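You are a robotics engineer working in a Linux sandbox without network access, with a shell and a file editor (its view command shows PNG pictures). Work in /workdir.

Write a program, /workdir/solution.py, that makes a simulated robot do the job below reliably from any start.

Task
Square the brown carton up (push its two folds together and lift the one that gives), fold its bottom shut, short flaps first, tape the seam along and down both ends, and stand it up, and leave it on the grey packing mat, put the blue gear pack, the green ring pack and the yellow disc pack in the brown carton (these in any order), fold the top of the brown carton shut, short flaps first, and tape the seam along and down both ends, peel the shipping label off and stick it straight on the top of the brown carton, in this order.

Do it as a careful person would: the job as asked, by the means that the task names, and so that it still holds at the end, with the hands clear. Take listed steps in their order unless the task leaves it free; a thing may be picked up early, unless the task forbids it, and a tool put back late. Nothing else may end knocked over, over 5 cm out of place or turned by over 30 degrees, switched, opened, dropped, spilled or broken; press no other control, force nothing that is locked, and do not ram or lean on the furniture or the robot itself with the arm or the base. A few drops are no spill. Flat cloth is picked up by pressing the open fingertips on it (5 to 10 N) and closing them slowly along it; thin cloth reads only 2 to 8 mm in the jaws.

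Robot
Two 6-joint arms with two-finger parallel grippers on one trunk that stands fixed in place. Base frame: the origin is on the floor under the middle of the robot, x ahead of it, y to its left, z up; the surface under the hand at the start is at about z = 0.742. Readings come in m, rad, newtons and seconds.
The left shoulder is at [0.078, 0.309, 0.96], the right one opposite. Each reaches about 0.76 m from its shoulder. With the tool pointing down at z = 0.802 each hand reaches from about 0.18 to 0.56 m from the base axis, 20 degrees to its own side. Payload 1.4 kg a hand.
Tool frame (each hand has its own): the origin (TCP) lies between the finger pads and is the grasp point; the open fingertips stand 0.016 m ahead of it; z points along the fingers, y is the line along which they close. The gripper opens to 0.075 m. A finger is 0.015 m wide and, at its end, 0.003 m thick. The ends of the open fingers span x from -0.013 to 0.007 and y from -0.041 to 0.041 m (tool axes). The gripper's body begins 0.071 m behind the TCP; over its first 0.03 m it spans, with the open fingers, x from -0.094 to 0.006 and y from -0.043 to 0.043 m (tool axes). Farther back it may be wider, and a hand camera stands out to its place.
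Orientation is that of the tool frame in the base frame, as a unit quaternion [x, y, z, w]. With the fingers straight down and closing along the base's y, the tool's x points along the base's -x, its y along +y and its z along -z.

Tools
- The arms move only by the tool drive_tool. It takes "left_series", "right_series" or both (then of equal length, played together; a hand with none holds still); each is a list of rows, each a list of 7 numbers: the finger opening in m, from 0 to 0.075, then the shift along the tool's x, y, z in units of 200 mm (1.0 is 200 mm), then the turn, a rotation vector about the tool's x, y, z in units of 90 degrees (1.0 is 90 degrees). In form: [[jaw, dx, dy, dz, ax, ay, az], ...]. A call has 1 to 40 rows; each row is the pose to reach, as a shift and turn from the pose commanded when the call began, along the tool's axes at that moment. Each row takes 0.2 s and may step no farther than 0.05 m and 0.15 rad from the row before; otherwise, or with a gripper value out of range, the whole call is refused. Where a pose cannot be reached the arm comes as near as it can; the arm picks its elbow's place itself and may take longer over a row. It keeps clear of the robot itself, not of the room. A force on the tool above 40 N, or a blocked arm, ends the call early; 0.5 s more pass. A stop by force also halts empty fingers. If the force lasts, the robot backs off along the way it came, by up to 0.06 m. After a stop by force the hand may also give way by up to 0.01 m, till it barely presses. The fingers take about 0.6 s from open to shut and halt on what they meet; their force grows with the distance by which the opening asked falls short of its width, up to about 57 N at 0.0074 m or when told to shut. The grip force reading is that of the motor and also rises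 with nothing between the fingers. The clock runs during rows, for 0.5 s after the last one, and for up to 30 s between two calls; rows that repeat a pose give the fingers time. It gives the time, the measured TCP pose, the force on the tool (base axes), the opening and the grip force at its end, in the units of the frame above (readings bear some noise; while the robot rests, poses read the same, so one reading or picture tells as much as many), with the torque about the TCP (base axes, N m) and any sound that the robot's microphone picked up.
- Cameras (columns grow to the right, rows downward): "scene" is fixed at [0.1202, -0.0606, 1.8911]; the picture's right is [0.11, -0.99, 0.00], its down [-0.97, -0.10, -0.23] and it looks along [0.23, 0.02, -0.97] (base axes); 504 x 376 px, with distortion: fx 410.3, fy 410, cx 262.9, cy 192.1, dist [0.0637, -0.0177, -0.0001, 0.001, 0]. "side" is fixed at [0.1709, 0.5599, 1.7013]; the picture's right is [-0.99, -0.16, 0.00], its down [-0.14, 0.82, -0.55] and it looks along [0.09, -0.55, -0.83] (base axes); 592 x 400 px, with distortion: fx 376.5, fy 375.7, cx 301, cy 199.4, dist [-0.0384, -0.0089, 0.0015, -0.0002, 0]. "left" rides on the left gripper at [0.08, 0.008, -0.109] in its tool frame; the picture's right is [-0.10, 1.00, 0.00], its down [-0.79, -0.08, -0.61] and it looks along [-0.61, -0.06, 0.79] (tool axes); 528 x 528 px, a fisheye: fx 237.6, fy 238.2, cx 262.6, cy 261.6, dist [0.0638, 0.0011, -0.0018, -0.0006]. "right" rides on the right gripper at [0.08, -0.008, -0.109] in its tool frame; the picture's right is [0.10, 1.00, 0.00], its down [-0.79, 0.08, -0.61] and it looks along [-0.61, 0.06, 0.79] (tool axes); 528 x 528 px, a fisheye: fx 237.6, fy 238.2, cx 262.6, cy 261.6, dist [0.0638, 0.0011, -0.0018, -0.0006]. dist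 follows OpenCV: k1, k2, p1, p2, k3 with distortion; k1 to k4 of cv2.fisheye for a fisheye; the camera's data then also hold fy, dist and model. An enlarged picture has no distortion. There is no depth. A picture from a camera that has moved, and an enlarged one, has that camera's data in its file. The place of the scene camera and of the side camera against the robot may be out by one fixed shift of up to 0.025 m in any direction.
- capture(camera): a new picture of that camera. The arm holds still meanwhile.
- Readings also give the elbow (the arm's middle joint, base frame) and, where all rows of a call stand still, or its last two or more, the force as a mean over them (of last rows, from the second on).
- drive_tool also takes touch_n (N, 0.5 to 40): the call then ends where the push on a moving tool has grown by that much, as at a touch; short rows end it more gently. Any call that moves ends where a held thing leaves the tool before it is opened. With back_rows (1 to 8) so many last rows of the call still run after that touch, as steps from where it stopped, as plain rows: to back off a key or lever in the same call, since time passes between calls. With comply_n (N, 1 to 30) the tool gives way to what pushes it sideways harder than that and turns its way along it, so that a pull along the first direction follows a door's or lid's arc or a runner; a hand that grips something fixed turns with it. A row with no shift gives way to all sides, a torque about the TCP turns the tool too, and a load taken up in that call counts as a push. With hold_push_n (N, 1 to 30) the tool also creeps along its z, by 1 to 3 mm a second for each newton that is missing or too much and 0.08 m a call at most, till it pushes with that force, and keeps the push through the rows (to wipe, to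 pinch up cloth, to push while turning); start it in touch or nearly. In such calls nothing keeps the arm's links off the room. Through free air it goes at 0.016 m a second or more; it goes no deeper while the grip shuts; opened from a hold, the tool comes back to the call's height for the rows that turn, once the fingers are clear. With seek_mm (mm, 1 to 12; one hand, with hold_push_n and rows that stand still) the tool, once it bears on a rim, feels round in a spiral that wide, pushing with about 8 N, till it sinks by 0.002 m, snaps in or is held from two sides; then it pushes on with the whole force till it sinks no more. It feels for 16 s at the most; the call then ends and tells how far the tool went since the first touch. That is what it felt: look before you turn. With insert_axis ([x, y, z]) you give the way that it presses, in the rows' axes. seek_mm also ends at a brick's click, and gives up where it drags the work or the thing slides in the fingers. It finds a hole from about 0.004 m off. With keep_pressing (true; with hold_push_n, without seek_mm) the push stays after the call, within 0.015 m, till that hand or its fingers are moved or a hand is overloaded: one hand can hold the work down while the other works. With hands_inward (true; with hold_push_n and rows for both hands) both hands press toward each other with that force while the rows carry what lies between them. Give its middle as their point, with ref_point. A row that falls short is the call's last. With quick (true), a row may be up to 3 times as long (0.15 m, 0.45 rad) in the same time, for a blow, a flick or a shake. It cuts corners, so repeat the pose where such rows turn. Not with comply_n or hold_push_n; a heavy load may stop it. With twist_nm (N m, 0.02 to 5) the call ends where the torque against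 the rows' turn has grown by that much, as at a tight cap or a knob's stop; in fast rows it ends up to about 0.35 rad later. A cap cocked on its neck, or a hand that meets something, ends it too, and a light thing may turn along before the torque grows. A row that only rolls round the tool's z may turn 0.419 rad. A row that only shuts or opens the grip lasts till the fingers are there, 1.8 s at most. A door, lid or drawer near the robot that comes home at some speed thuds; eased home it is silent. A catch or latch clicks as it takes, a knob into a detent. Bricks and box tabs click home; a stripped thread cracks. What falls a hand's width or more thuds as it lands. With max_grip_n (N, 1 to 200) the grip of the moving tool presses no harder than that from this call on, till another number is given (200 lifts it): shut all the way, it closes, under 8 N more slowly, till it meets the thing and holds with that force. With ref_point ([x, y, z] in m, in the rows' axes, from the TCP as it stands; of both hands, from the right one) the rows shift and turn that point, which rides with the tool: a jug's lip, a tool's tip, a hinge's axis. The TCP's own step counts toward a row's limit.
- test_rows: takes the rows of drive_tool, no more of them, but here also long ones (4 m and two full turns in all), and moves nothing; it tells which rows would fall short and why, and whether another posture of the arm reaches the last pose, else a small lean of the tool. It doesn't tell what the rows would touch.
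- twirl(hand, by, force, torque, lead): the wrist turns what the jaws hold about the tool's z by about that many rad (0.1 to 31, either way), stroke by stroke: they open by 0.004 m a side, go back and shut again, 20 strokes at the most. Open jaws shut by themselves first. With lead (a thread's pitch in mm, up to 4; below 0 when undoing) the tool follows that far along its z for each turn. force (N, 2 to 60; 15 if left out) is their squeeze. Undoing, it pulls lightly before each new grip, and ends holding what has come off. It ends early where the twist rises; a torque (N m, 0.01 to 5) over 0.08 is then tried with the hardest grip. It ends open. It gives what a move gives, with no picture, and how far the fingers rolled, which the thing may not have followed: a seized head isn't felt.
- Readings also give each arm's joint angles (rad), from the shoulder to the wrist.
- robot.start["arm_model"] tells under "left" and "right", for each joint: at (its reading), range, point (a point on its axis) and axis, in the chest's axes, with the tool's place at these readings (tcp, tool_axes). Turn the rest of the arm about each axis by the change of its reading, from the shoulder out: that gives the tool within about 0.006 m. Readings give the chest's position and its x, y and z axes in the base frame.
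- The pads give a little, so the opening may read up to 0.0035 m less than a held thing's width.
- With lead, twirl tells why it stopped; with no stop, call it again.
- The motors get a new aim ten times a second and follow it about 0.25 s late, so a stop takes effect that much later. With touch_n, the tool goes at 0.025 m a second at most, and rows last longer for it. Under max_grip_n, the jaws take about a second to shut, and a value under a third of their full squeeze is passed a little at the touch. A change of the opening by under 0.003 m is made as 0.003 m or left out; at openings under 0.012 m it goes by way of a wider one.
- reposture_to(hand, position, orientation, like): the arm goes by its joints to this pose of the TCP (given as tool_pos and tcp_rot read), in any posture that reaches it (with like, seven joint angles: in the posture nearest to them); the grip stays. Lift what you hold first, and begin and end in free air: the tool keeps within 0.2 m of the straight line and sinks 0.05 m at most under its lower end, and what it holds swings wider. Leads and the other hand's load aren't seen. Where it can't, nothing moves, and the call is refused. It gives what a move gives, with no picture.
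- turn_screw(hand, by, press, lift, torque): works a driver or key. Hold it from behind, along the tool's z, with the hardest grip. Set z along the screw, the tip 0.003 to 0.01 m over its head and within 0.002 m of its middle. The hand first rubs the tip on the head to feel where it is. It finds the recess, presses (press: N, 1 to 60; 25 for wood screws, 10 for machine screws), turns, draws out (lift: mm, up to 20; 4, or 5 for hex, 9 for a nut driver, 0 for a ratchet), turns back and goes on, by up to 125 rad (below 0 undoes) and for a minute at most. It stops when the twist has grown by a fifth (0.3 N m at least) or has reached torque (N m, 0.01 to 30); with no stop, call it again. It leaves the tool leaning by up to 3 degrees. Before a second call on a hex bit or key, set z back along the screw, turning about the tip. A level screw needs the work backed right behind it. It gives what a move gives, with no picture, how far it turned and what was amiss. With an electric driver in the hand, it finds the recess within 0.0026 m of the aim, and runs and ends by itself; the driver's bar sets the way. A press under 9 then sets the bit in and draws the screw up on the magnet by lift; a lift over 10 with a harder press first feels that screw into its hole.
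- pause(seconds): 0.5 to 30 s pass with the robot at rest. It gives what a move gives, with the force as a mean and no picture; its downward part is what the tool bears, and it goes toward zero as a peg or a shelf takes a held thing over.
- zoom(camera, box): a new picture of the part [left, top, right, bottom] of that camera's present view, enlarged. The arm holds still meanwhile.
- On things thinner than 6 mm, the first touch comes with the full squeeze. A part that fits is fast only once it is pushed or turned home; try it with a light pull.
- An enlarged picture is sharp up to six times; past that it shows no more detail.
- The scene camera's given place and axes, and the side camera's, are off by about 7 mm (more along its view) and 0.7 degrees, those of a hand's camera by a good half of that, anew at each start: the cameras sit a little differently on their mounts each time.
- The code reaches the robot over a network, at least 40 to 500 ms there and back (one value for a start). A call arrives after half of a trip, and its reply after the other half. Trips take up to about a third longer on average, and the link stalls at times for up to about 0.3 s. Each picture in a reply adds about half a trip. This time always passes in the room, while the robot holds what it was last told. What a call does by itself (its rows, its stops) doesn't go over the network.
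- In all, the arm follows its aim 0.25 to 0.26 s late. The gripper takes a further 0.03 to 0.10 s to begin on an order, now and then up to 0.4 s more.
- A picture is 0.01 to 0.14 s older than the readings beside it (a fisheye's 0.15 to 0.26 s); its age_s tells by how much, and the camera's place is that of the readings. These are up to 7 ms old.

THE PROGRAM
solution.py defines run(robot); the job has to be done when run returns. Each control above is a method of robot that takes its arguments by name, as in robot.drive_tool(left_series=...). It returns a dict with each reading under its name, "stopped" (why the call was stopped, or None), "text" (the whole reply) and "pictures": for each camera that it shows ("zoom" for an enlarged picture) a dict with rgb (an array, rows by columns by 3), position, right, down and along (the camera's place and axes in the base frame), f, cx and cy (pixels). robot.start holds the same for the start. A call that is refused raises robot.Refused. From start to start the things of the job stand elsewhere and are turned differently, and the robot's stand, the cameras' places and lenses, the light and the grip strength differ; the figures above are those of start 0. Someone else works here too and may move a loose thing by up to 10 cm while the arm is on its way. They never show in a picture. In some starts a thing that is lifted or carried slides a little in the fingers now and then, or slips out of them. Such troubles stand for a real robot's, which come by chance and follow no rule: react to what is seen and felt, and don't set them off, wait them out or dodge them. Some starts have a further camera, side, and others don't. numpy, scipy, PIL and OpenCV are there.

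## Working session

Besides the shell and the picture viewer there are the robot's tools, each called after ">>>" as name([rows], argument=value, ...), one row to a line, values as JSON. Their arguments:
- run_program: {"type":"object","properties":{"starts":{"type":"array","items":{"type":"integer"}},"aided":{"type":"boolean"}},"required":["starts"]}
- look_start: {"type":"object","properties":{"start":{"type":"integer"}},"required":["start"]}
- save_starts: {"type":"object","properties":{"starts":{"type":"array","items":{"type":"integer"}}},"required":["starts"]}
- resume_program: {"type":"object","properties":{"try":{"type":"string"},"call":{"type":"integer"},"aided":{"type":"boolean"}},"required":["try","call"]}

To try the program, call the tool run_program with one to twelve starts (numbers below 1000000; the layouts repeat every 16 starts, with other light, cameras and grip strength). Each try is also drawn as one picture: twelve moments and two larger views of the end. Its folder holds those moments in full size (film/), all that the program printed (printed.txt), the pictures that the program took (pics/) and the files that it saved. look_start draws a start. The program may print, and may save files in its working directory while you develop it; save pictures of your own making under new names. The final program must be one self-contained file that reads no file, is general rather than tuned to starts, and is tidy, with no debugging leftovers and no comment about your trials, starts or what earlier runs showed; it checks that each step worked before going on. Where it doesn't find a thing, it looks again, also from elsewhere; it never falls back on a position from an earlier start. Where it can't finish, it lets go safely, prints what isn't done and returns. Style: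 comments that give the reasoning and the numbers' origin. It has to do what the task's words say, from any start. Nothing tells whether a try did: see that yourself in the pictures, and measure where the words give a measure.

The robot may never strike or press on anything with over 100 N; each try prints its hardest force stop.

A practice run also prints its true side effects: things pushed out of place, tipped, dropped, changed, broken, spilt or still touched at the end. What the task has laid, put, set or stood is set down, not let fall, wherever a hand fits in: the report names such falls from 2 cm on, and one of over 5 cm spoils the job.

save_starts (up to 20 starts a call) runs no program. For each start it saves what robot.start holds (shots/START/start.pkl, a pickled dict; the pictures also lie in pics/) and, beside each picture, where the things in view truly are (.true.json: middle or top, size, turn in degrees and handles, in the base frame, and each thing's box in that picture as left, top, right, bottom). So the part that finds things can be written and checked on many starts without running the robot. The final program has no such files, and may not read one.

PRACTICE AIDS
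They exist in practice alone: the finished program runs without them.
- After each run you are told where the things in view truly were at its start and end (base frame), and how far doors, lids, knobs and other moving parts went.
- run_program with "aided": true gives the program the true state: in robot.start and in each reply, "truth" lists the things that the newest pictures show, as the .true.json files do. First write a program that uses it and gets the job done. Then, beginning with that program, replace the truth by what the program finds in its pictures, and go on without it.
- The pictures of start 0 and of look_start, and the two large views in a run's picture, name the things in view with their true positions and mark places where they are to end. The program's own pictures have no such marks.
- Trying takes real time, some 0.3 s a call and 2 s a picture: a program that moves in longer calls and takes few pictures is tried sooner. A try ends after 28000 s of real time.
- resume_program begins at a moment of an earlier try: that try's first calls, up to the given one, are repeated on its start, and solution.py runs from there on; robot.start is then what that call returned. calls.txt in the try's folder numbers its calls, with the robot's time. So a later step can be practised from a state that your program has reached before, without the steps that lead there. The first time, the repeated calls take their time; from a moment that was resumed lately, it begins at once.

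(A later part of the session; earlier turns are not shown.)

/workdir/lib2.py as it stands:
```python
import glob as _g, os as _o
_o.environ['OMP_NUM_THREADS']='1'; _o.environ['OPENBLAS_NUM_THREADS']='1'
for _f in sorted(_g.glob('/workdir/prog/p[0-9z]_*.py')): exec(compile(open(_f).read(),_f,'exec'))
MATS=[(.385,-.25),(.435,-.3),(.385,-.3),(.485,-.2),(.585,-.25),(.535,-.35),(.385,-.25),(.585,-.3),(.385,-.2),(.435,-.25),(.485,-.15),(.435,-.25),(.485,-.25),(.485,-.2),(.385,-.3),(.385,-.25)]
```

```bash
cd /workdir && cat prog/p1_arm.py
```

```text
# ---------------------------------------------------------------------------------------------------------
# The arms: kinematics, shape and softness
# ---------------------------------------------------------------------------------------------------------
MIRROR = {"left": -1, "right": 1}
# Link sizes and joint ranges are those of robot.start["arm_model"], without its idle third joint.
ARM_BASE = {"left": vec(0.06, 0.3, 0.96), "right": vec(0.06, -0.3, 0.96)}
UPPER_ARM, FOREARM, WRIST_DROP = vec(0, 0, 0.264), vec(0.245, 0, 0.06), 0.074
SHOULDER_OUT, WRIST_TO_TCP = 0.02, vec(0.044, 0, 0.1663)
JOINT_LOW = vec(-2.583, -1.536, 0.035, -1.536, 0.035, -2.059)
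JOINT_HIGH = vec(3.019, 2.059, 3.054, 1.536, 3.107, 2.059)
DOWN = np.diag([-1.0, 1.0, -1.0])
OPEN = 0.075
TIP = vec(0, 0, 0.016)

# Identified from the lag of the joint readings behind their commands: stiffness (N m/rad), the dead band
# that friction leaves (rad), and how that band widens with the joint's load (rad/N m).
STIFFNESS = vec(80, 80, 80, 10, 10, 10)
DEAD_BAND = vec(0.0068, 0.009, 0.003, 0.020, 0.0185, 0.015)
DEAD_BAND_PER_LOAD = vec(0, 0.002, 0.0033, 0.004, 0, 0)
DROOP = vec(0, 0.0003, 0.0008, 0, 0, 0)
# Identified from hand pictures of the mat: play (rad) and give (rad/N m) between motor and link.
PLAY = np.radians([0.17, 0.09, 0.04, 0.07, 0.16, 0.15])
GIVE = np.radians([0.05, 0.05, 0.03, 0.45, 0.65, 0.7])
# What differs from one day to the next, and by about how much: six joint offsets, the shift and turn of the
# arm's base, and the shift and turn of the camera on its mount.
ERROR_MEAN = np.r_[np.zeros(9), 0, np.radians(-0.9), 0, np.zeros(6)]
ERROR_SD = np.r_[np.radians([0.5, 0.6, 0.6, 3, 2.5, 2.5]), 0.025, 0.025, 0.008, np.radians([0.25, 0.5, 1.5]),
                 np.full(3, 0.0045), np.radians([0.5] * 3)]


def attitude(azimuth, tilt, roll=0):
    """Tool axes: from straight down the fingers tilt toward the azimuth. At roll 0 the camera is below."""
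    return turn(Z, azimuth) @ turn(Y, -np.asarray(tilt)) @ turn(Z, roll) @ DOWN


def holding(p, R, point=TIP):
    """The tool pose with axes R that brings the tool's point to p."""
    return pose(p - (R @ np.asarray(point)[..., None])[..., 0], R)


def chain(name, q):
    """Tool pose, and each joint's axis and a point on it."""
    s, q = MIRROR[name], np.asarray(q)
    yaw = spin(Z, s * q[..., 0])
    forearm = yaw @ spin(Y, q[..., 1] + q[..., 2] - math.pi / 2)
    wrist = forearm @ spin(Y, q[..., 3] - math.pi / 2)
    R = wrist @ spin(X, -s * (q[..., 4] - math.pi / 2)) @ spin(Z, -s * q[..., 5]) @ DOWN
    shoulder = ARM_BASE[name] + yaw[..., 0] * SHOULDER_OUT
    elbow = shoulder + yaw @ spin(Y, q[..., 1]) @ UPPER_ARM
    upper_wrist = elbow + forearm @ FOREARM
    lower_wrist = upper_wrist - wrist[..., 2] * WRIST_DROP
    across = yaw[..., 1]
    joint_axes = np.stack([s * yaw[..., 2], across, across, across, -s * wrist[..., 0], s * R[..., 2]], -2)
    pivots = np.stack([0 * shoulder + ARM_BASE[name], shoulder, elbow, upper_wrist, lower_wrist, lower_wrist], -2)
    return pose(lower_wrist + R @ WRIST_TO_TCP, R), joint_axes, pivots


def solve(name, T):
    """Elbow-up joint angles for a tool pose, and how far the arm is from being stretched out (about rad)."""
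    s = MIRROR[name]
    w = place(T) - axes(T) @ WRIST_TO_TCP - ARM_BASE[name]
    yaw = np.arctan2(w[..., 1], w[..., 0])
    M = spin(Z, -yaw) @ axes(T) @ DOWN
    pitch = np.arctan2(M[..., 0, 2], M[..., 2, 2])
    out = norm(w[..., :2]) - SHOULDER_OUT + WRIST_DROP * np.sin(pitch)
    up = w[..., 2] + WRIST_DROP * np.cos(pitch)
    a, b, c = norm(UPPER_ARM), norm(FOREARM), np.hypot(out, up)
    bend = np.arccos(np.clip((c * c - a * a - b * b) / (2 * a * b), -1, 1))
    shoulder = np.arctan2(out, up) - np.arctan2(b * np.sin(bend), a + b * np.cos(bend))
    elbow = bend + math.atan2(FOREARM[2], FOREARM[0])
    q = [s * yaw, shoulder, elbow, wrap(pitch - shoulder - elbow + math.pi, 2 * math.pi),
         math.pi / 2 + s * np.arcsin(np.clip(M[..., 1, 2], -1, 1)), -s * np.arctan2(M[..., 1, 0], M[..., 1, 1])]
    return np.stack(q, -1), (a + b - c) * 10


def beads(start, end, count, radius):
    """A row of spheres (x, y, z, radius)."""
    return np.c_[np.linspace(start, end, count), np.full(count, radius)]


def camera_place(name):
    return vec(0.08, -MIRROR[name] * 0.008, -0.109)


def hand_spheres(name, gap):
    """The hand in its tool frame, measured in pictures: two tapering fingers, their carriages, the rail, the
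    motor and the camera on its stalk."""
    finger = np.vstack([beads((0.005, 0.002, 0.006), (0.007, 0.002, -0.05), 5, 0.002),
                        beads((-0.015, 0.002, 0.004), (-0.09, 0.002, -0.05), 6, 0.002),
                        beads((0.004, 0.006, 0.003), (0.006, 0.033, -0.05), 5, 0.002),
                        beads((-0.015, 0.006, 0.003), (-0.06, 0.033, -0.05), 5, 0.002),
                        beads((0.004, 0.002, 0.014), (-0.006, 0.002, 0.014), 2, 0.002),
                        beads((0, 0.026, -0.062), (-0.092, 0.026, -0.062), 5, 0.012)]) + vec(0, gap / 2, 0, 0)
    rail = [beads((-0.002, y, -0.08), (-0.086, y, -0.08), 4, 0.012) for y in (-0.033, 0, 0.033)]
    return np.vstack([finger, finger * vec(1, -1, 1, 1), *rail,
                      beads((-0.044, 0, -0.115), (-0.044, 0, -0.175), 3, 0.033),
                      beads((0, 0, -0.12), (0.06, 0, -0.115), 4, 0.009), np.r_[camera_place(name), 0.018]])


def carry_spheres(T, spheres):
    centres = carry(T, spheres[:, :3])
    return np.concatenate([centres, np.broadcast_to(spheres[:, 3:], centres.shape[:-1] + (1,))], -1)


class Arm:
    """One arm: what it reads, what it was told, and the model that links both to where the hand truly is."""

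    def __init__(self, name):
        self.name = name
        self.error, self.error_cov = ERROR_MEAN, np.diag(ERROR_SD ** 2)
        self.reading = self.q = self.gap = self.force = None
        self.command = None                     # the pose that the robot was last told, as it reads poses
        self.aim = None                         # the true pose that was meant by it
        self.in_step = False                    # False after a stop, when the command is only roughly known
        self.jaw = OPEN
        self.tints = []                         # the colour cast of its camera, picture by picture
        self.lean = np.zeros(6)                 # -1..1: on which side of its dead band each joint trails
        self.push, self.point = np.zeros(3), TIP    # the force that the tool is to exert, and where
        self.release()

    def take_load(self, mass, centre, spheres):
        self.mass, self.mass_centre, self.load_spheres = mass, centre, spheres

    def release(self):
        self.take_load(0, TIP, np.zeros((0, 4)))

    def base(self, error=None):
        error = self.error if error is None else error
        return nudged(pose(ARM_BASE[self.name]), error[6:12]) @ pose(-ARM_BASE[self.name])

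    def set_error(self, error):
        """With a new model, the standing command means another pose."""
        meant = self.joints(self.aim)[0] - self.error[:6]
        self.error, self.aim = error, self.pose_at(meant, error)

    def torques(self, q, push):
        """Joint torques from the arm's own weight (link masses estimated), and from the load and the push."""
        T, joint_axes, pivots = chain(self.name, q)

        def of(point, force, joints=6):
            return (np.cross(point - pivots, force) * joint_axes).sum(1) * (np.arange(6) < joints)

        links = [((pivots[j] + pivots[j + 1]) / 2, mass, j + 1) for j, mass in ((1, 1.2), (2, 0.9), (3, 0.45))]
        links += [(pivots[4], 0.35, 5), (carry(T, (-0.035, 0, -0.1)), 0.75, 6)]
        own = sum(of(centre, -9.81 * mass * Z, joints) for centre, mass, joints in links)
        return own, of(carry(T, self.mass_centre), -9.81 * self.mass * Z) + of(carry(T, self.point), -push)

    def link_angles(self):
        """The links' angles by the readings, but for the joint offsets."""
        return self.q - PLAY * self.lean + GIVE * sum(self.torques(self.q, self.push))

    def pose_at(self, link_angles, error):
        return self.base(error) @ chain(self.name, link_angles + error[:6])[0]

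    @property
    def pose(self):
        return self.pose_at(self.link_angles(), self.error)

    def where(self):
        return carry(self.pose, self.point)

    def joints(self, T):
        """True joint angles for true tool poses, and the room (rad) that is left to the nearest limit."""
        q, slack = solve(self.name, inverse(self.base()) @ T)
        read = q - self.error[:6]
        return q, np.minimum(np.minimum(read - JOINT_LOW, JOINT_HIGH - read).min(-1), slack)

    def tool(self, q):
        return self.base() @ chain(self.name, q)[0]

    def spheres(self, q, gap=None):
        """The arm, the hand and its load as spheres, for true joint angles."""
        T, joint_axes, pivots = chain(self.name, q)
        shoulder, elbow, upper, lower = (pivots[..., j, :] for j in (1, 2, 3, 4))
        out = -MIRROR[self.name] * joint_axes[..., 4, :]
        along = unit(upper - elbow)
        raised = elbow + 0.058 * unit(np.cross(along, joint_axes[..., 1, :])) + 0.014 * along
        rows = [(lower + out * 0.04, lower + out * 0.075, 2, 0.034), (upper, upper + out * 0.06, 2, 0.036),
                (raised, upper, 6, 0.036), ((shoulder + elbow) / 2, elbow, 3, 0.045)]
        links = np.stack([np.concatenate([a + (b - a) * u, 0 * a[..., :1] + radius], -1)
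                          for a, b, count, radius in rows for u in np.linspace(0, 1, count)], -2)
        hand = np.vstack([hand_spheres(self.name, self.jaw if gap is None else gap), self.load_spheres])
        spheres = np.concatenate([carry_spheres(T, hand), links], -2)
        spheres[..., :3] = spheres[..., :3] @ axes(self.base()).T + place(self.base())
        return spheres

    def body(self):
        return self.spheres(self.joints(self.aim)[0])

    def command_for(self, q, push, before):
        """The command that brings the links to q with the tool exerting `push`: it leads the joints by their
        dead band, on the side toward which they go, and by their load over their stiffness."""
        self.lean = np.clip(self.lean + (q - before) / 0.002, -1, 1)
        own, load = self.torques(q, push)
        motor = q - self.error[:6] + PLAY * self.lean - GIVE * (own + load)
        band = DEAD_BAND + DEAD_BAND_PER_LOAD * np.abs(own + load)
        told = np.clip(motor + band * self.lean - DROOP * own - load / STIFFNESS, JOINT_LOW + 0.01, JOINT_HIGH - 0.01)
        told[2] = max(told[2], 0.3)     # short of the stretched arm, which the robot calls out of reach
        return chain(self.name, told)[0]


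# ---------------------------------------------------------------------------------------------------------
# Keeping clear. Obstacles are boxes (pose, half sizes), by name.
# ---------------------------------------------------------------------------------------------------------
def box_gaps(spheres, box):
    frame, half = box
    outside = np.abs((spheres[..., :3] - place(frame)) @ axes(frame)) - half
    return norm(np.maximum(outside, 0)) + np.minimum(outside.max(-1), 0) - spheres[..., 3]


def sphere_gap(spheres, others):
    """Least gap between each set of spheres of a stack and one other set."""
    a, b = spheres[..., :3], others[:, :3]
    squares = (a * a).sum(-1)[..., None] + (b * b).sum(-1) - 2 * a @ b.T
    return (np.sqrt(np.maximum(squares, 0)) - spheres[..., 3:] - others[:, 3]).min((-1, -2))


def gaps(spheres, boxes, other_arm):
    """Least gap to each box and, last, to the other arm."""
    return np.stack([box_gaps(spheres, box).min(-1) for box in boxes] + [sphere_gap(spheres, other_arm)], -1)


def plan_path(arm, goal, boxes, other_arm, margin):
    """A joint path to `goal` by two trees that grow toward each other (RRT-connect), then cut short. It
    keeps the margin from everything that its two ends keep it from."""
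    start = arm.joints(arm.aim)[0]
    rng = np.random.default_rng(0)
    weight = vec(0.5, 0.45, 0.35, 0.25, 0.2, 0.12)      # about how far the hand moves per rad of each joint
    at_ends = gaps(arm.spheres(np.array([start, goal])), boxes, other_arm)

    def free(a, b):
        q = np.linspace(a, b, int(norm((b - a) * weight) / 0.012) + 2)
        # Near an end that lies closer to something, the margin shrinks to what that end has.
        eased = [gap - 0.003 + 0.15 * norm((q - end) * weight)[:, None] for gap, end in zip(at_ends, (start, goal))]
        return (gaps(arm.spheres(q), boxes, other_arm) >= np.minimum(margin, np.minimum(*eased))).all()

    def branch(tree, node):
        return branch(tree, node[1]) + [node[0]] if node else []

    if free(start, goal):
        return [start, goal]
    low = np.maximum(np.minimum(start, goal) - 0.7, JOINT_LOW + arm.error[:6] + vec(0, 0, 0.4, 0.1, 0.1, 0.1))
    high = np.minimum(np.maximum(start, goal) + 0.7, JOINT_HIGH + arm.error[:6] - 0.1)
    trees = [[(start, None)], [(goal, None)]]
    for count in range(3000):
        tree, facing = trees[count % 2], trees[1 - count % 2]
        target = rng.uniform(low, high)
        near = min(tree, key=lambda node: norm((node[0] - target) * weight))
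        new = near[0] + (target - near[0]) * min(1, rng.uniform(0.03, 0.25) / norm((target - near[0]) * weight))
        if free(near[0], new):
            tree.append((new, near))
            meet = min(facing, key=lambda node: norm((node[0] - new) * weight))
            if free(new, meet[0]):
                path = (branch(tree, tree[-1]) + branch(facing, meet)[::-1])[::1 - 2 * (count % 2)]
                break
    else:
        raise Mishap(f"the {arm.name} hand finds no free way")
    for _ in range(25):
        i, j = np.sort(rng.integers(0, len(path) - 1, 2))
        a, b = (path[k] + (path[k + 1] - path[k]) * rng.random() for k in (i, j))
        if i < j and free(a, b):
            path = path[:i + 1] + [a, b] + path[j + 1:]
    return path
```

```bash
cd /workdir && cat prog/p2_drive.py
```

```text
# ---------------------------------------------------------------------------------------------------------
# Driving the arms
# ---------------------------------------------------------------------------------------------------------
class Rig:
    """Both arms and the room round them."""

    def __init__(self, robot):
        self.robot = robot
        self.left, self.right = self.arms = Arm("left"), Arm("right")
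        self.heard, self.mat, self.rng = [], None, np.random.default_rng(0)
        # The robot's own crossbar and trunk, measured in pictures; the rest is added as it is seen.
        self.boxes = {"crossbar": (pose((0.05, 0, 0.86)), vec(0.115, 0.42, 0.033)),
                      "trunk": (pose((0, 0, 1.1)), vec(0.12, 0.12, 0.45)),
                      "table": (pose((0.7, 0, MAT_Z - 0.1)), vec(0.6, 1.2, 0.1))}
        self.read(robot.start)
        self.lose_step(self.arms)

    def other(self, arm):
        return self.right if arm is self.left else self.left

    def read(self, reply):
        for arm in self.arms:
            if arm.name + "_tool_pos" in reply:
                arm.reading = pose(reply[arm.name + "_tool_pos"],
                                   Rotation.from_quat(reply[arm.name + "_tcp_rot"]).as_matrix())
                arm.q = solve(arm.name, arm.reading)[0]     # finer than the rounded joint readings
                arm.gap, arm.force = reply[arm.name + "_finger_gap"], vec(*reply[arm.name + "_ft_force"])
        self.heard += [line for line in reply.get("text", "").splitlines() if line.startswith("heard")]
        return reply

    def lose_step(self, arms):
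        """After a stop the robot commands about the pose where the hand stands."""
        for arm in arms:
            arm.push, arm.lean, arm.in_step = np.zeros(3), np.zeros(6), False
            arm.command, arm.aim = arm.reading, arm.pose

    def regain_step(self, arm):
        """Rows are relative to the last command; naming a pose outright makes that known exactly again."""
        T = arm.reading
        try:
            self.read(self.robot.reposture_to(hand=arm.name, position=place(T).tolist(),
                                              orientation=Rotation.from_matrix(axes(T)).as_quat().tolist()))
        except self.robot.Refused:
            return
        arm.command, arm.aim, arm.in_step = T, arm.pose, True

    def move(self, ways, pushes=None, step=0.03, rest=0, least=1, **options):
        """Leads each arm of `ways` through its true poses, with equally many for both. `pushes` are the forces
        that the tools exert there (or, given once, at the end). A row covers `step` at most, each stretch has
        `least` rows or more, and `rest` more rows stand still at the end."""
        ways = {arm: list(np.reshape(way, (-1, 4, 4))) for arm, way in ways.items()}
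        count = max(map(len, ways.values()))
        forces, commands = {}, {arm: [] for arm in ways}
        for arm in ways:
            push = np.asarray((pushes or {}).get(arm, arm.push), float)
            forces[arm] = push if push.ndim == 2 else np.linspace(arm.push, push, count + 1)[1:]
        for i in range(count):
            twists = [twist_between(arm.aim, way[i]) for arm, way in ways.items()]
            rows = max(least, *(math.ceil(max(norm(t[:3]) / step, norm(t[3:]) / 0.12) - 1e-6) for t in twists))
            for arm, way in ways.items():
                before = arm.joints(arm.aim)[0]
                for share in np.arange(1, rows + 1) / rows:
                    q = arm.joints(blend(arm.aim, way[i], share))[0]
                    commands[arm].append(arm.command_for(q, arm.push + (forces[arm][i] - arm.push) * share, before))
                    before = q
                arm.aim, arm.push = way[i], forces[arm][i]
        self.send(commands, rest, options)

    def send(self, commands, rest, options):
        """Cuts the commands into rows that the robot takes (0.05 m, 0.15 rad, 40 a call) and plays them."""
        rows = {arm: [arm.command] for arm in commands}
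        for poses in zip(*commands.values()):
            twists = [twist_between(rows[arm][-1], T) for arm, T in zip(commands, poses)]
            count = max(1, *(math.ceil(max(norm(t[:3]) / 0.048, norm(t[3:]) / 0.145)) for t in twists))
            for arm, twist in zip(commands, twists):
                rows[arm] += [nudged(rows[arm][-1], twist * k / count) for k in range(1, count + 1)]
        rows = {arm: poses[1:] + poses[-1:] * rest for arm, poses in rows.items()}
        for first in range(0, max(map(len, rows.values())), 40):
            series = {}
            for arm, poses in rows.items():
                steps = inverse(arm.command) @ np.array(poses[first:first + 40])
                series[arm.name + "_series"] = np.c_[np.full(len(steps), arm.jaw), place(steps) / 0.2,
                                                     to_rotvec(axes(steps)) / (math.pi / 2)].tolist()
                arm.command = poses[first:first + 40][-1]
            try:
                reply = self.read(self.robot.drive_tool(**series, **options))
            except self.robot.Refused as refusal:
                self.lose_step(rows)
                raise Mishap(f"a move was refused ({refusal})")
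            if reply["stopped"] or "out of reach" in reply["text"]:
                self.lose_step(rows if "out of reach" in reply["text"] else self.arms)
                raise Mishap(f"a move was cut short ({reply['stopped'] or 'out of reach'})")

    def shift(self, arm, by, push=None, **options):
        self.move({arm: shifted(arm.aim, by)}, None if push is None else {arm: push}, **options)

    def set_jaw(self, arm, opening, **options):
        arm.jaw = opening
        self.move({arm: arm.aim}, rest=3, **options)

    def obstacles(self, but=()):
        return [box for name, box in self.boxes.items() if not name.startswith(tuple(but))]

    def clearance(self, arm, tools, gap=None, but=(), alone=False):
        """The least gap to the room and, unless `alone`, the other arm, for a stack of tool poses."""
        found = gaps(arm.spheres(arm.joints(tools)[0], gap), self.obstacles(but), self.other(arm).body())
        return found[..., :-1 if alone else None].min(-1)

    def park(self, arm, jaw=None):
        """Out to its own side, clear of the other arm's work."""
        s = MIRROR[arm.name]
        self.travel(arm, pose((0.27, -s * 0.47, 1.03), attitude(-s * 30, 15)), jaw)

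    def travel(self, arm, goal, jaw=None, but=(), margin=0.02):
        """Takes the hand to a pose by a free way. `but` names what it need not keep clear of."""
        if not arm.in_step:
            self.regain_step(arm)
        q, room = arm.joints(goal)
        if room < 0:
            raise Mishap(f"the {arm.name} hand can't reach a pose")
        jaw = arm.jaw if jaw is None else jaw
        arm.jaw = max(arm.jaw, jaw)     # planned with the wider of the two openings
        path = plan_path(arm, q, self.obstacles(but), self.other(arm).body(), margin)
        arm.jaw, way = jaw, []
        for a, b in zip(path, path[1:]):
            way += list(arm.tool(np.linspace(a, b, int(np.abs(b - a).max() / 0.1) + 2)[1:]))
        self.move({arm: way}, {arm: np.zeros(3)}, step=0.04, rest=1)

    def settle(self, arm, T, tolerance=0.001, **options):
        """Goes to a pose in free air and works off what the joints' friction leaves over."""
        self.move({arm: T}, rest=1, **options)
        for _ in range(3):
            miss = carry(T, arm.point) - arm.where()
            if np.abs(miss).max() < tolerance:
                break
            self.shift(arm, 0.7 * miss, rest=1)
```

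```bash
cd /workdir && cat prog/p3_vision.py prog/p4_things.py prog/pz_dev.py cal/replay.py exp/f1.py
```

```text
# ---------------------------------------------------------------------------------------------------------
# Pictures, and fitting shapes to them
# ---------------------------------------------------------------------------------------------------------
# Colours are told by the logarithms of red / green and green / blue, less those of the white table. These
# keep their values through shadow, exposure and colour cast. Entries: middle and half width of the range.
COLOURS = {"card": ((0.22, 0.35), (0.10, 0.17))}
MAT_TINT = vec(-0.04, -0.05)


class View:
    """A picture of a hand's fisheye camera, and where that camera truly stood."""

    def __init__(self, picture, frame):
        self.lens, self.frame = picture, frame
        self.rgb = cv2.GaussianBlur(picture["rgb"].astype(np.float32), (0, 0), 0.6)
        self.log = np.log(cv2.GaussianBlur(self.rgb, (0, 0), 0.7) + 2)
        self.white = np.zeros(2)
        rows, columns = np.indices(self.rgb.shape[:2])
        self.shown = (np.hypot(columns - picture["cx"], rows - picture["cy"]) < 1.16 * picture["f"]).astype(np.uint8)

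    def project(self, points):
        p = (points - place(self.frame)) @ axes(self.frame)
        off_axis = norm(p[..., :2]) + 1e-12
        angle = np.minimum(np.arctan2(off_axis, p[..., 2]), 1.7)
        radius = angle * np.polyval([*self.lens["dist"][::-1], 1], angle ** 2)
        focal = vec(self.lens["f"], self.lens["fy"])
        return p[..., :2] * (radius / off_axis)[..., None] * focal + (self.lens["cx"], self.lens["cy"])

    @staticmethod
    def sample(image, pixels):
        """The image's values at any array of pixels; zero outside."""
        flat = pixels.reshape(-1, 2).astype(np.float32)
        grid = np.resize(flat, (len(flat) // 1024 + 1, 1024, 2))
        values = cv2.remap(image, grid, None, cv2.INTER_LINEAR)
        return values.reshape(-1, *image.shape[2:])[:len(flat)].reshape(pixels.shape[:-1] + image.shape[2:])

    def sees(self, points):
        return self.sample(self.shown, self.project(points)) > 0

    def hide(self, spheres):
        """Blanks an arm: its spheres, and the hulls of both fingers and of the gripper's body."""
        distance = norm(spheres[:, :3] - place(self.frame))
        pixels = self.project(spheres[:, :3]).astype(np.int32)
        for first, last in ((0, 28), (28, 56), (56, 71)):
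            hull = cv2.convexHull(pixels[first:last])
            if self.lens["f"] * 1.6 > np.ptp(hull, axis=0).max() or distance[first:last].max() < 0.25:
                cv2.fillConvexPoly(self.shown, hull, 0)
        for pixel, radius, away in zip(pixels, spheres[:, 3] + 0.004, distance):
            if away > 0.09:     # nearer ones are the camera and its stalk
                cv2.circle(self.shown, pixel.tolist(), int(self.lens["f"] * radius / away) + 2, 0, -1)

    def tint(self, log):
        return -np.diff(log, axis=-1) - self.white

    def coloured(self, log, colour):
        middle, spread = COLOURS[colour]
        return (np.abs(self.tint(log) - middle) < spread).all(-1) & (log.max(-1) > math.log(22))

    def edges(self, points, along, outward, reach, accept):
        """Searches across the image of each edge point, `reach` pixels either way, for the nearest strong step
        whose colours inside and outside pass `accept`. Gives pixels, normals, and which were found."""
        pixels = self.project(points)
        tangent = unit(self.project(points + 0.001 * along) - pixels)
        normal = tangent[:, ::-1] * (-1, 1)
        normal *= np.sign(((self.project(points + 0.001 * outward) - pixels) * normal).sum(1))[:, None]
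        offsets = np.arange(-reach - 3, reach + 3.1, 0.5)
        line = pixels[:, None] + offsets[:, None] * normal[:, None]
        rgb = sum(self.sample(self.rgb, line + k * tangent[:, None]) for k in (-1.5, 0, 1.5)) / 3
        log, shown = np.log(rgb + 2), self.sample(self.shown, line) > 0
        size = norm(rgb[:, 4:] - rgb[:, :-4])[:, 3:-3]
        before, here, after = size[:, :-2], size[:, 1:-1], size[:, 2:]
        contrast = here / (norm(rgb[:, 6:-6]) + 20)
        good = (here > before) & (here >= after) & (contrast > 0.04) & shown[:, :-12] & shown[:, 12:]
        good &= accept(log[:, 1:-11], log[:, 11:-1])
        score = good * np.minimum(contrast, 0.15) * np.exp(-(offsets[6:-6] / reach) ** 2)
        pick = np.arange(len(points)), score.argmax(1)
        peak = (before[pick] - after[pick]) / (before[pick] - 2 * here[pick] + after[pick] - 1e-6)
        found = offsets[6:-6][pick[1]] + 0.25 * np.clip(peak, -1, 1)
        return pixels + found[:, None] * normal, normal, good[pick]


def search(score, mean, cov, counts, rng):
    """Cross-entropy search: draws guesses, keeps the best tenth and draws again round those."""
    best, spread = np.array([mean], float), cov
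    for count in counts:
        guesses = best[rng.integers(0, len(best), count)] + rng.multivariate_normal(0 * mean, spread, count)
        guesses = np.vstack([best, guesses])
        doubt = ((guesses - mean) @ np.linalg.inv(cov) * (guesses - mean)).sum(1)
        best = guesses[np.argsort(0.002 * doubt - score(guesses))[:max(count // 25, 4)]]
        spread = 0.25 * spread + 0.3 * np.cov(best.T).reshape(cov.shape) * (len(best) > len(mean))
    return best[0]


def refine(views, frames, outline, x, mean, cov, reaches):
    """Fits the parameters x of a shape to edges, with shrinking reach (pixels). frames(x) gives the poses of its
    parts; outline(view, frames) its edge points in that view: part, place, direction and outward normal in the
    part's frame, and the test of their colours. Gives x, its covariance, and the share of points that fit."""
    prior = np.linalg.inv(cov)
    for reach in reaches:
        matches, expected, now = [], 0, frames(x)
        for view in views:
            part, local, along, outward, accept = outline(view, now)
            points = np.einsum("nij,nj->ni", axes(now)[part], local) + place(now)[part]
            along, outward = (np.einsum("nij,nj->ni", axes(now)[part], d) for d in (along, outward))
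            pixels, normal, found = view.edges(points, along, outward, reach, accept)
            matches.append((view, part[found], local[found], pixels[found], normal[found]))
            expected += view.sees(points).sum()

        def misses(guess):
            T = frames(guess)
            return np.concatenate([
                ((view.project(np.einsum("nij,nj->ni", axes(T)[part], local) + place(T)[part]) - pixels)
                 * normal).sum(1) for view, part, local, pixels, normal in matches])

        J, miss, scale = slope(misses, x), misses(x), max(0.25 * reach, 0.6)
        step = np.zeros(len(x))
        for _ in range(5):
            # Neighbouring points err alike, so each counts as if it were some times less sure.
            weight = 1 / (1 + ((miss + J @ step) / scale) ** 2) ** 2 / (1.5 * scale) ** 2
            information = J.T @ (J * weight[:, None]) + prior
            step = -np.linalg.solve(information, J.T @ (weight * miss) + prior @ (x - mean))
        x = x + step
    return x, np.linalg.inv(information), (np.abs(misses(x)) < 1.2).sum() / max(expected, 30)


def polygon(corners, spacing, closed=True):
    """Points along a line of corners, with its direction there."""
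    corners = np.array(corners, float)
    points, along = [], []
    for a, b in zip(corners, np.roll(corners, -1, 0)[:len(corners) - (not closed)]):
        count = max(int(norm(b - a) / spacing), 2)
        points += list(np.linspace(a, b, count + 2)[1:-1])
        along += [unit(b - a)] * count
    return np.array(points), np.array(along)


# ---------------------------------------------------------------------------------------------------------
# Calibration by the mat's outline and by the fingers' own outline
# ---------------------------------------------------------------------------------------------------------
MAT_Z, TABLE_Z = 0.742, 0.740
MAT_HALF = vec(0.16, 0.215, 0.001)      # measured in pictures
MAT_POINTS, MAT_ALONG = polygon([MAT_HALF * (i, j, 0) for i, j in ((1, 1), (-1, 1), (-1, -1), (1, -1))], 0.008)
MAT_OUTWARD = np.cross(MAT_ALONG, Z)
# What the arm's model leaves unexplained in one picture (m, rad).
PICTURE_SD = np.r_[np.full(3, 0.0007), np.radians([0.15] * 3)]


def mat_to_table(inside, outside):
    """The table is about e^0.65 times as bright as the mat, alike in all three colours."""
    step = outside - inside
    return (step.min(-1) > 0.3) & (step.max(-1) < 1.0) & (np.ptp(step, axis=-1) < 0.22)


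def mat_likeness(view, mats, width):
    """For a stack of mat poses: the share of the outline that has mat just inside and table just outside."""
    inside, outside = (view.project(carry(mats, MAT_POINTS[::3] + MAT_OUTWARD[::3] * w)) for w in (-width, width))
    shown = view.sample(view.shown, inside) * view.sample(view.shown, outside)
    return (mat_to_table(view.sample(view.log, inside), view.sample(view.log, outside)) * shown).mean(-1)


def fit_mat(view, mat, cov):
    """The twist by which the camera stood off view.frame, given its covariance; and how well the mat fits."""
    def seen_as(twist):
        return view.frame @ inverse(nudged(view.frame, twist)) @ mat

    def outline(*_):
        return np.zeros(len(MAT_POINTS), int), MAT_POINTS, MAT_ALONG, MAT_OUTWARD, mat_to_table

    none = np.zeros(6)
    doubt = np.percentile(norm(slope(lambda t: view.project(carry(seen_as(t), MAT_POINTS)), none)
                               @ np.linalg.cholesky(cov)).max(1), 75)
    guess = none
    if doubt > 2.5:     # pixels
        guess = search(lambda t: sum(mat_likeness(view, seen_as(t), w) for w in (0.005, 0.012, 0.025)),
                       none, cov, (3000, 800, 800, 800, 800), np.random.default_rng(0))
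    return refine([view], lambda t: seen_as(t)[None], outline, guess, none, cov, (7, 5, 3, 2))


def learn(arm, J, cov, change, cov_after):
    """Passes what was learnt about a quantity (slope J by the arm's errors) on to these errors."""
    gain = arm.error_cov @ J.T @ np.linalg.inv(cov)
    arm.set_error(arm.error + gain @ change)
    arm.error_cov = arm.error_cov - gain @ (cov - cov_after) @ gain.T


def given_frame(picture):
    return pose(picture["position"], np.transpose([picture["right"], picture["down"], picture["along"]]))


def camera_model(arm, picture):
    """The camera's true pose as a function of the arm's errors."""
    mount, angles = inverse(arm.reading) @ given_frame(picture), arm.link_angles()
    return lambda error: arm.pose_at(angles, error) @ nudged(mount, error[12:])


def take_view(rig, arm):
    """A picture of this hand. Where the mat shows, it corrects the camera's pose and the arm's model."""
    picture = rig.read(rig.robot.capture(camera=arm.name))["pictures"][arm.name]
    camera = camera_model(arm, picture)
    view = View(picture, camera(arm.error))
    view.fit = 0
    for each in rig.arms:
        view.hide(each.spheres(each.joints(each.pose)[0], each.gap))
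    if rig.mat is not None:
        J = slope(lambda error: twist_between(view.frame, camera(error)), arm.error)
        loaded = norm(arm.push) + 9.81 * arm.mass
        cov = J @ arm.error_cov @ J.T + np.diag((PICTURE_SD * (1 + loaded / 2)) ** 2)
        twist, cov_after, view.fit = fit_mat(view, rig.mat, cov)
        if view.fit > 0.25 and twist @ np.linalg.solve(cov, twist) < 50:
            learn(arm, J, cov, twist, cov_after)
            view.frame = nudged(view.frame, twist)
            inside, outside = (view.sample(view.log, view.project(carry(rig.mat, MAT_POINTS + MAT_OUTWARD * w)))
                               for w in (-0.005, 0.005))
            good = mat_to_table(inside, outside)
            if good.sum() > 25:
                arm.tints.append(np.median(view.tint(inside[good]), 0) - MAT_TINT)
    if arm.tints:
        view.white = np.median(arm.tints, 0)
    return view


def calibrate_mount(arm, views, given_mount):
    """Ties the fingertips to the camera. The brightest value of each pixel over several pictures shows the dark
    open fingers on a light ground; their outline (tool frame) was measured in such pictures."""
    corners = [(-0.0391, 0.0378, -0.03), (-0.0078, 0.0378, 0.016), (0.0052, 0.0378, 0.016),
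               (0.0052, 0.0406, 0.016), (0.0077, 0.0438, -0.0141), (0.0077, 0.0505, -0.03)]
    points, along = polygon(corners, 0.0025, closed=False)
    outward = np.where(points[:, 1:2] < 0.0379, -Y, np.where(points[:, 2:] > 0.0159, Z, Y))
    points, along, outward = (np.vstack([a, a * (1, -1, 1)]) for a in (points, along, outward))
    view = View(dict(views[0].lens, rgb=np.max([v.lens["rgb"] for v in views], 0)), given_mount)

    def seen_as(twist):
        return given_mount @ inverse(nudged(given_mount, twist))

    def likeness(twists):
        inside, outside = (view.sample(view.log, view.project(carry(seen_as(twists), points + outward * w)))
                           for w in (-0.0012, 0.0012))
        return np.clip((outside - inside).min(-1), 0, 0.8).mean(-1)

    def outline(*_):
        return np.zeros(len(points), int), points, along, outward, lambda i, o: (o - i).min(-1) > 0.35

    mean, cov = arm.error[12:], arm.error_cov[12:, 12:]
    guess = search(likeness, mean, 2 * cov, (2000, 500, 500, 500), np.random.default_rng(0))
    twist, cov_after, fit = refine([view], lambda t: seen_as(t)[None], outline, guess, mean, cov, (5, 3, 3))
    if fit > 0.6:
        learn(arm, np.eye(18)[12:], cov, twist - mean, cov_after)


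def in_sight(arm, tools, points):
    """For a stack of tool poses: the share of the points that the hand's camera shows beside its fingers."""
    p = (carry(inverse(tools), points) - camera_place(arm.name)) @ turn(Y, -37.7)
    angle = np.arctan2(norm(p[..., :2]), p[..., 2])
    down, aside = np.moveaxis(unit(p[..., :2]) * angle[..., None] * (-1, 1), -1, 0)
    return ((angle < 1.08) & (down < np.maximum(-0.1, np.abs(aside) - 0.42))).mean(-1)


def viewpoints(rig, arm, points, distance, elevation=(35, 90), count=3000):
    """Tool poses, free and within reach, from which the camera shows most of the points; and that share."""
    rng = rig.rng
    R = attitude(rng.uniform(-180, 180, count), 90 - rng.uniform(*elevation, count), rng.uniform(-180, 180, count))
    eye = points.mean(0) - R @ (turn(Y, -10) @ Z) * rng.uniform(*distance, (count, 1))
    tools = holding(eye, R, camera_place(arm.name))
    tools = tools[arm.joints(tools)[1] > 0.2][:300]
    tools = tools[rig.clearance(arm, tools) > 0.03]
    return tools, in_sight(arm, tools, points)


def find_mat(rig):
    """First sight of the mat, from high over the middle of the right arm's reach."""
    arm = rig.right
    for y, azimuth in ((-0.25, 0), (-0.2, 30), (-0.35, -15)):
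        rig.travel(arm, pose((0.33, y, 1.03), attitude(azimuth, 20)))
        view = take_view(rig, arm)

        def mats(x):    # the mat's x and y, and a turn of the camera
            moved = nudged(view.frame, np.concatenate([0 * x[..., 2:], x[..., 2:]], -1))
            return view.frame @ inverse(moved) @ flat_pose(x[..., 0], x[..., 1], 0, MAT_Z)

        x = search(lambda x: sum(mat_likeness(view, mats(x), w) for w in (0.005, 0.012, 0.025)),
                   vec(0.48, y, 0, 0, 0), np.diag(vec(0.12, 0.14, 0.035, 0.035, 0.06) ** 2),
                   (20000, 3000, 1500, 1500, 1500, 1500), rig.rng)
        rig.mat = flat_pose(x[0], x[1], 0, MAT_Z)
        if take_view(rig, arm).fit > 0.45:
            return
        rig.mat, arm.error_cov = None, np.diag(ERROR_SD ** 2)
        arm.set_error(ERROR_MEAN)
    raise Mishap("the grey mat is not to be seen")


def calibrate(rig, arm):
    """Looks at the mat from where the arm's model is least sure, till five pictures have shown it well.
    Gives these, and the hand's mean place in them: true, and as read."""
    outline, views, places = carry(rig.mat, MAT_POINTS[::4]), [], []
    for _ in range(10):
        tools, share = viewpoints(rig, arm, outline, (0.28, 0.62), (25, 90))
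        tools = tools[share >= min(0.8, 0.9 * share.max())][:25]
        angles = arm.joints(tools)[0] - arm.error[:6]
        J = slope(lambda error: twist_between(tools, arm.pose_at(angles, error)), arm.error)
        doubt = np.linalg.slogdet(J @ arm.error_cov @ J.transpose(0, 2, 1) + np.diag(PICTURE_SD ** 2))[1]
        rig.travel(arm, tools[np.argmax(doubt - norm(angles - arm.q) if views else -norm(angles - arm.q))], OPEN)
        view = take_view(rig, arm)
        if view.fit > 0.4:
            views.append(view)
            places.append((place(arm.pose), place(arm.reading)))
        if len(views) == 5:
            calibrate_mount(arm, views, inverse(arm.reading) @ given_frame(view.lens))
            return views, np.mean(places, 0)
    raise Mishap(f"the {arm.name} camera doesn't show the mat well enough")


def get_bearings(rig):
    """Finds the mat and calibrates both arms by it. Gives the pictures that were taken on the way."""
    # Till the things are found, all the table counts as covered a hand high.
    rig.boxes["unseen"] = pose((0.7, 0, MAT_Z)), vec(0.6, 1.2, 0.09)
    rig.park(rig.left)
    find_mat(rig)
    # A leaflet on a stand leans back behind the mat; the arms keep out of that whole space.
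    leaflet, half = pose((0.395, -0.04, 0.07), turn(Y, 36)), vec(0.11, 0.23, 0.2)
    rig.boxes["leaflet"] = rig.mat @ leaflet, half
    views, (true, read) = calibrate(rig, rig.right)
    # The first sight of the mat was some centimetres off, and the arm's base has taken that up. Readings of
    # the hand's place err by only a few millimetres, so they tell how to move everything back.
    back = pose(read * (1, 1, 0), spin(Z, -rig.right.error[11])) @ pose(-true * (1, 1, 0))
    rig.mat = back @ rig.mat
    rig.boxes["leaflet"] = rig.mat @ leaflet, half
    origin, error = pose(ARM_BASE["right"]), rig.right.error.copy()
    error[6:12] = twist_between(origin, back @ rig.right.base() @ origin)
    rig.right.set_error(error)
    for view in views:
        view.frame = back @ view.frame
    rig.park(rig.right)
    return views + calibrate(rig, rig.left)[0]




# ---- development only
import pickle, glob, copy, os, time as _time
np.set_printoptions(precision=4, suppress=True, linewidth=200)
class Spy:
    """wraps the robot: keeps truth, prints odd lines, stores pictures"""
    def __init__(s, robot):
        s.r = robot; s.truth = {}; s.start = robot.start; s.Refused = robot.Refused; s.n = 0; s.last = robot.start; s.note(robot.start); s.hook = None; s.t0 = _time.time()
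    def note(s, r):
        for t in r.get('truth') or []: s.truth[t['name']] = t
        if 'time' in r: s.last = r
    def __getattr__(s, k):
        f = getattr(s.r, k)
        def g(**kw):
            r = f(**kw); s.n += 1; s.note(r)
            extra = [l[:170] for l in r['text'].split('\n') if l and not l.startswith(('time', 'left_', 'right_', 'chest', 'left joints', 'right joints', 'stops so far', 'heard: rip'))]
            if extra and k == 'drive_tool': print('   >>', s.n, extra)
            return r
        return g
def pack_view(v): return dict(lens=v.lens, frame=v.frame, white=v.white, shown=np.packbits(v.shown), fit=v.fit)
def unpack_view(d):
    v = View(d['lens'], d['frame']); v.white = d['white']; v.shown = np.unpackbits(d['shown'])[:v.shown.size].reshape(v.shown.shape); v.fit = d['fit']; return v
def fmt(v, k=1e3, n=0): return '[' + ' '.join('%.*f' % (n, x * k) for x in np.ravel(v)) + ']'
exec(open('/workdir/lib2.py').read())
import sys,time
class Fake:
    class Refused(Exception): pass
    def __init__(s): s.start=dict(left_tool_pos=[.27,.45,.97],right_tool_pos=[.22,-.52,.97],**{h+k:v for h in('left','right') for k,v in(('_tcp_rot',[0,1,0,0]),('_finger_gap',.075),('_ft_force',[0,0,0]))}); s.r0=dict(s.start)
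    def set(s,e):
        h=e['h']; s.r=dict(s.r0,pictures={h:e['pic']}); s.r[h+'_tool_pos']=place(e['T']); s.r[h+'_tcp_rot']=Rotation.from_matrix(axes(e['T'])).as_quat(); s.r[h+'_finger_gap']=e['gap']
    def capture(s,camera): return s.r
def overlay(v,pts=(),sc=.6):
    o=np.ascontiguousarray(v.lens['rgb'][...,::-1]).copy(); o[v.shown==0]=o[v.shown==0]//2+np.uint8([60,0,60])
    for P,c in pts:
        for p in v.project(P): cv2.circle(o,(int(round(p[0])),int(round(p[1]))),1,c,-1)
    return cv2.resize(o,None,fx=sc,fy=sc,interpolation=cv2.INTER_AREA)
def sheet(ims,cols,f='/workdir/tmp/a.png'):
    ims=ims+[0*ims[0]]*(-len(ims)%cols); cv2.imwrite(f,np.vstack([np.hstack(ims[i:i+cols]) for i in range(0,len(ims),cols)]))

def run(robot):
    spy=Spy(robot); rig=Rig(spy); views=get_bearings(rig); m=vec(*spy.truth['grey packing mat']['top'])
    print('mat off',fmt(place(rig.mat)-m,n=1),'%.2f'%heading(rig.mat[:3,0]),'fits',fmt([v.fit for v in views],1,2),'calls',spy.n,'t',spy.last['time'],round(_time.time()-spy.t0))
    for a in rig.arms: print(a.name,fmt(a.error[:6],57.3,1),fmt(a.error[6:9]),fmt(a.error[9:12],57.3,1),fmt(a.error[12:15]))
    extra=[]
    rig.travel(rig.left,pose((.33,.15,1.03),attitude(-10,20))); extra.append(take_view(rig,rig.left))
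    rig.travel(rig.left,pose((.47,.1,.97),attitude(-20,40))); extra.append(take_view(rig,rig.left))
    rig.travel(rig.right,pose((.33,-.5,1.0),attitude(-30,20))); extra.append(take_view(rig,rig.right))
    pickle.dump(dict(views=[pack_view(v) for v in views+extra],truth=spy.truth,mat=rig.mat),open('views.pkl','wb'))
```

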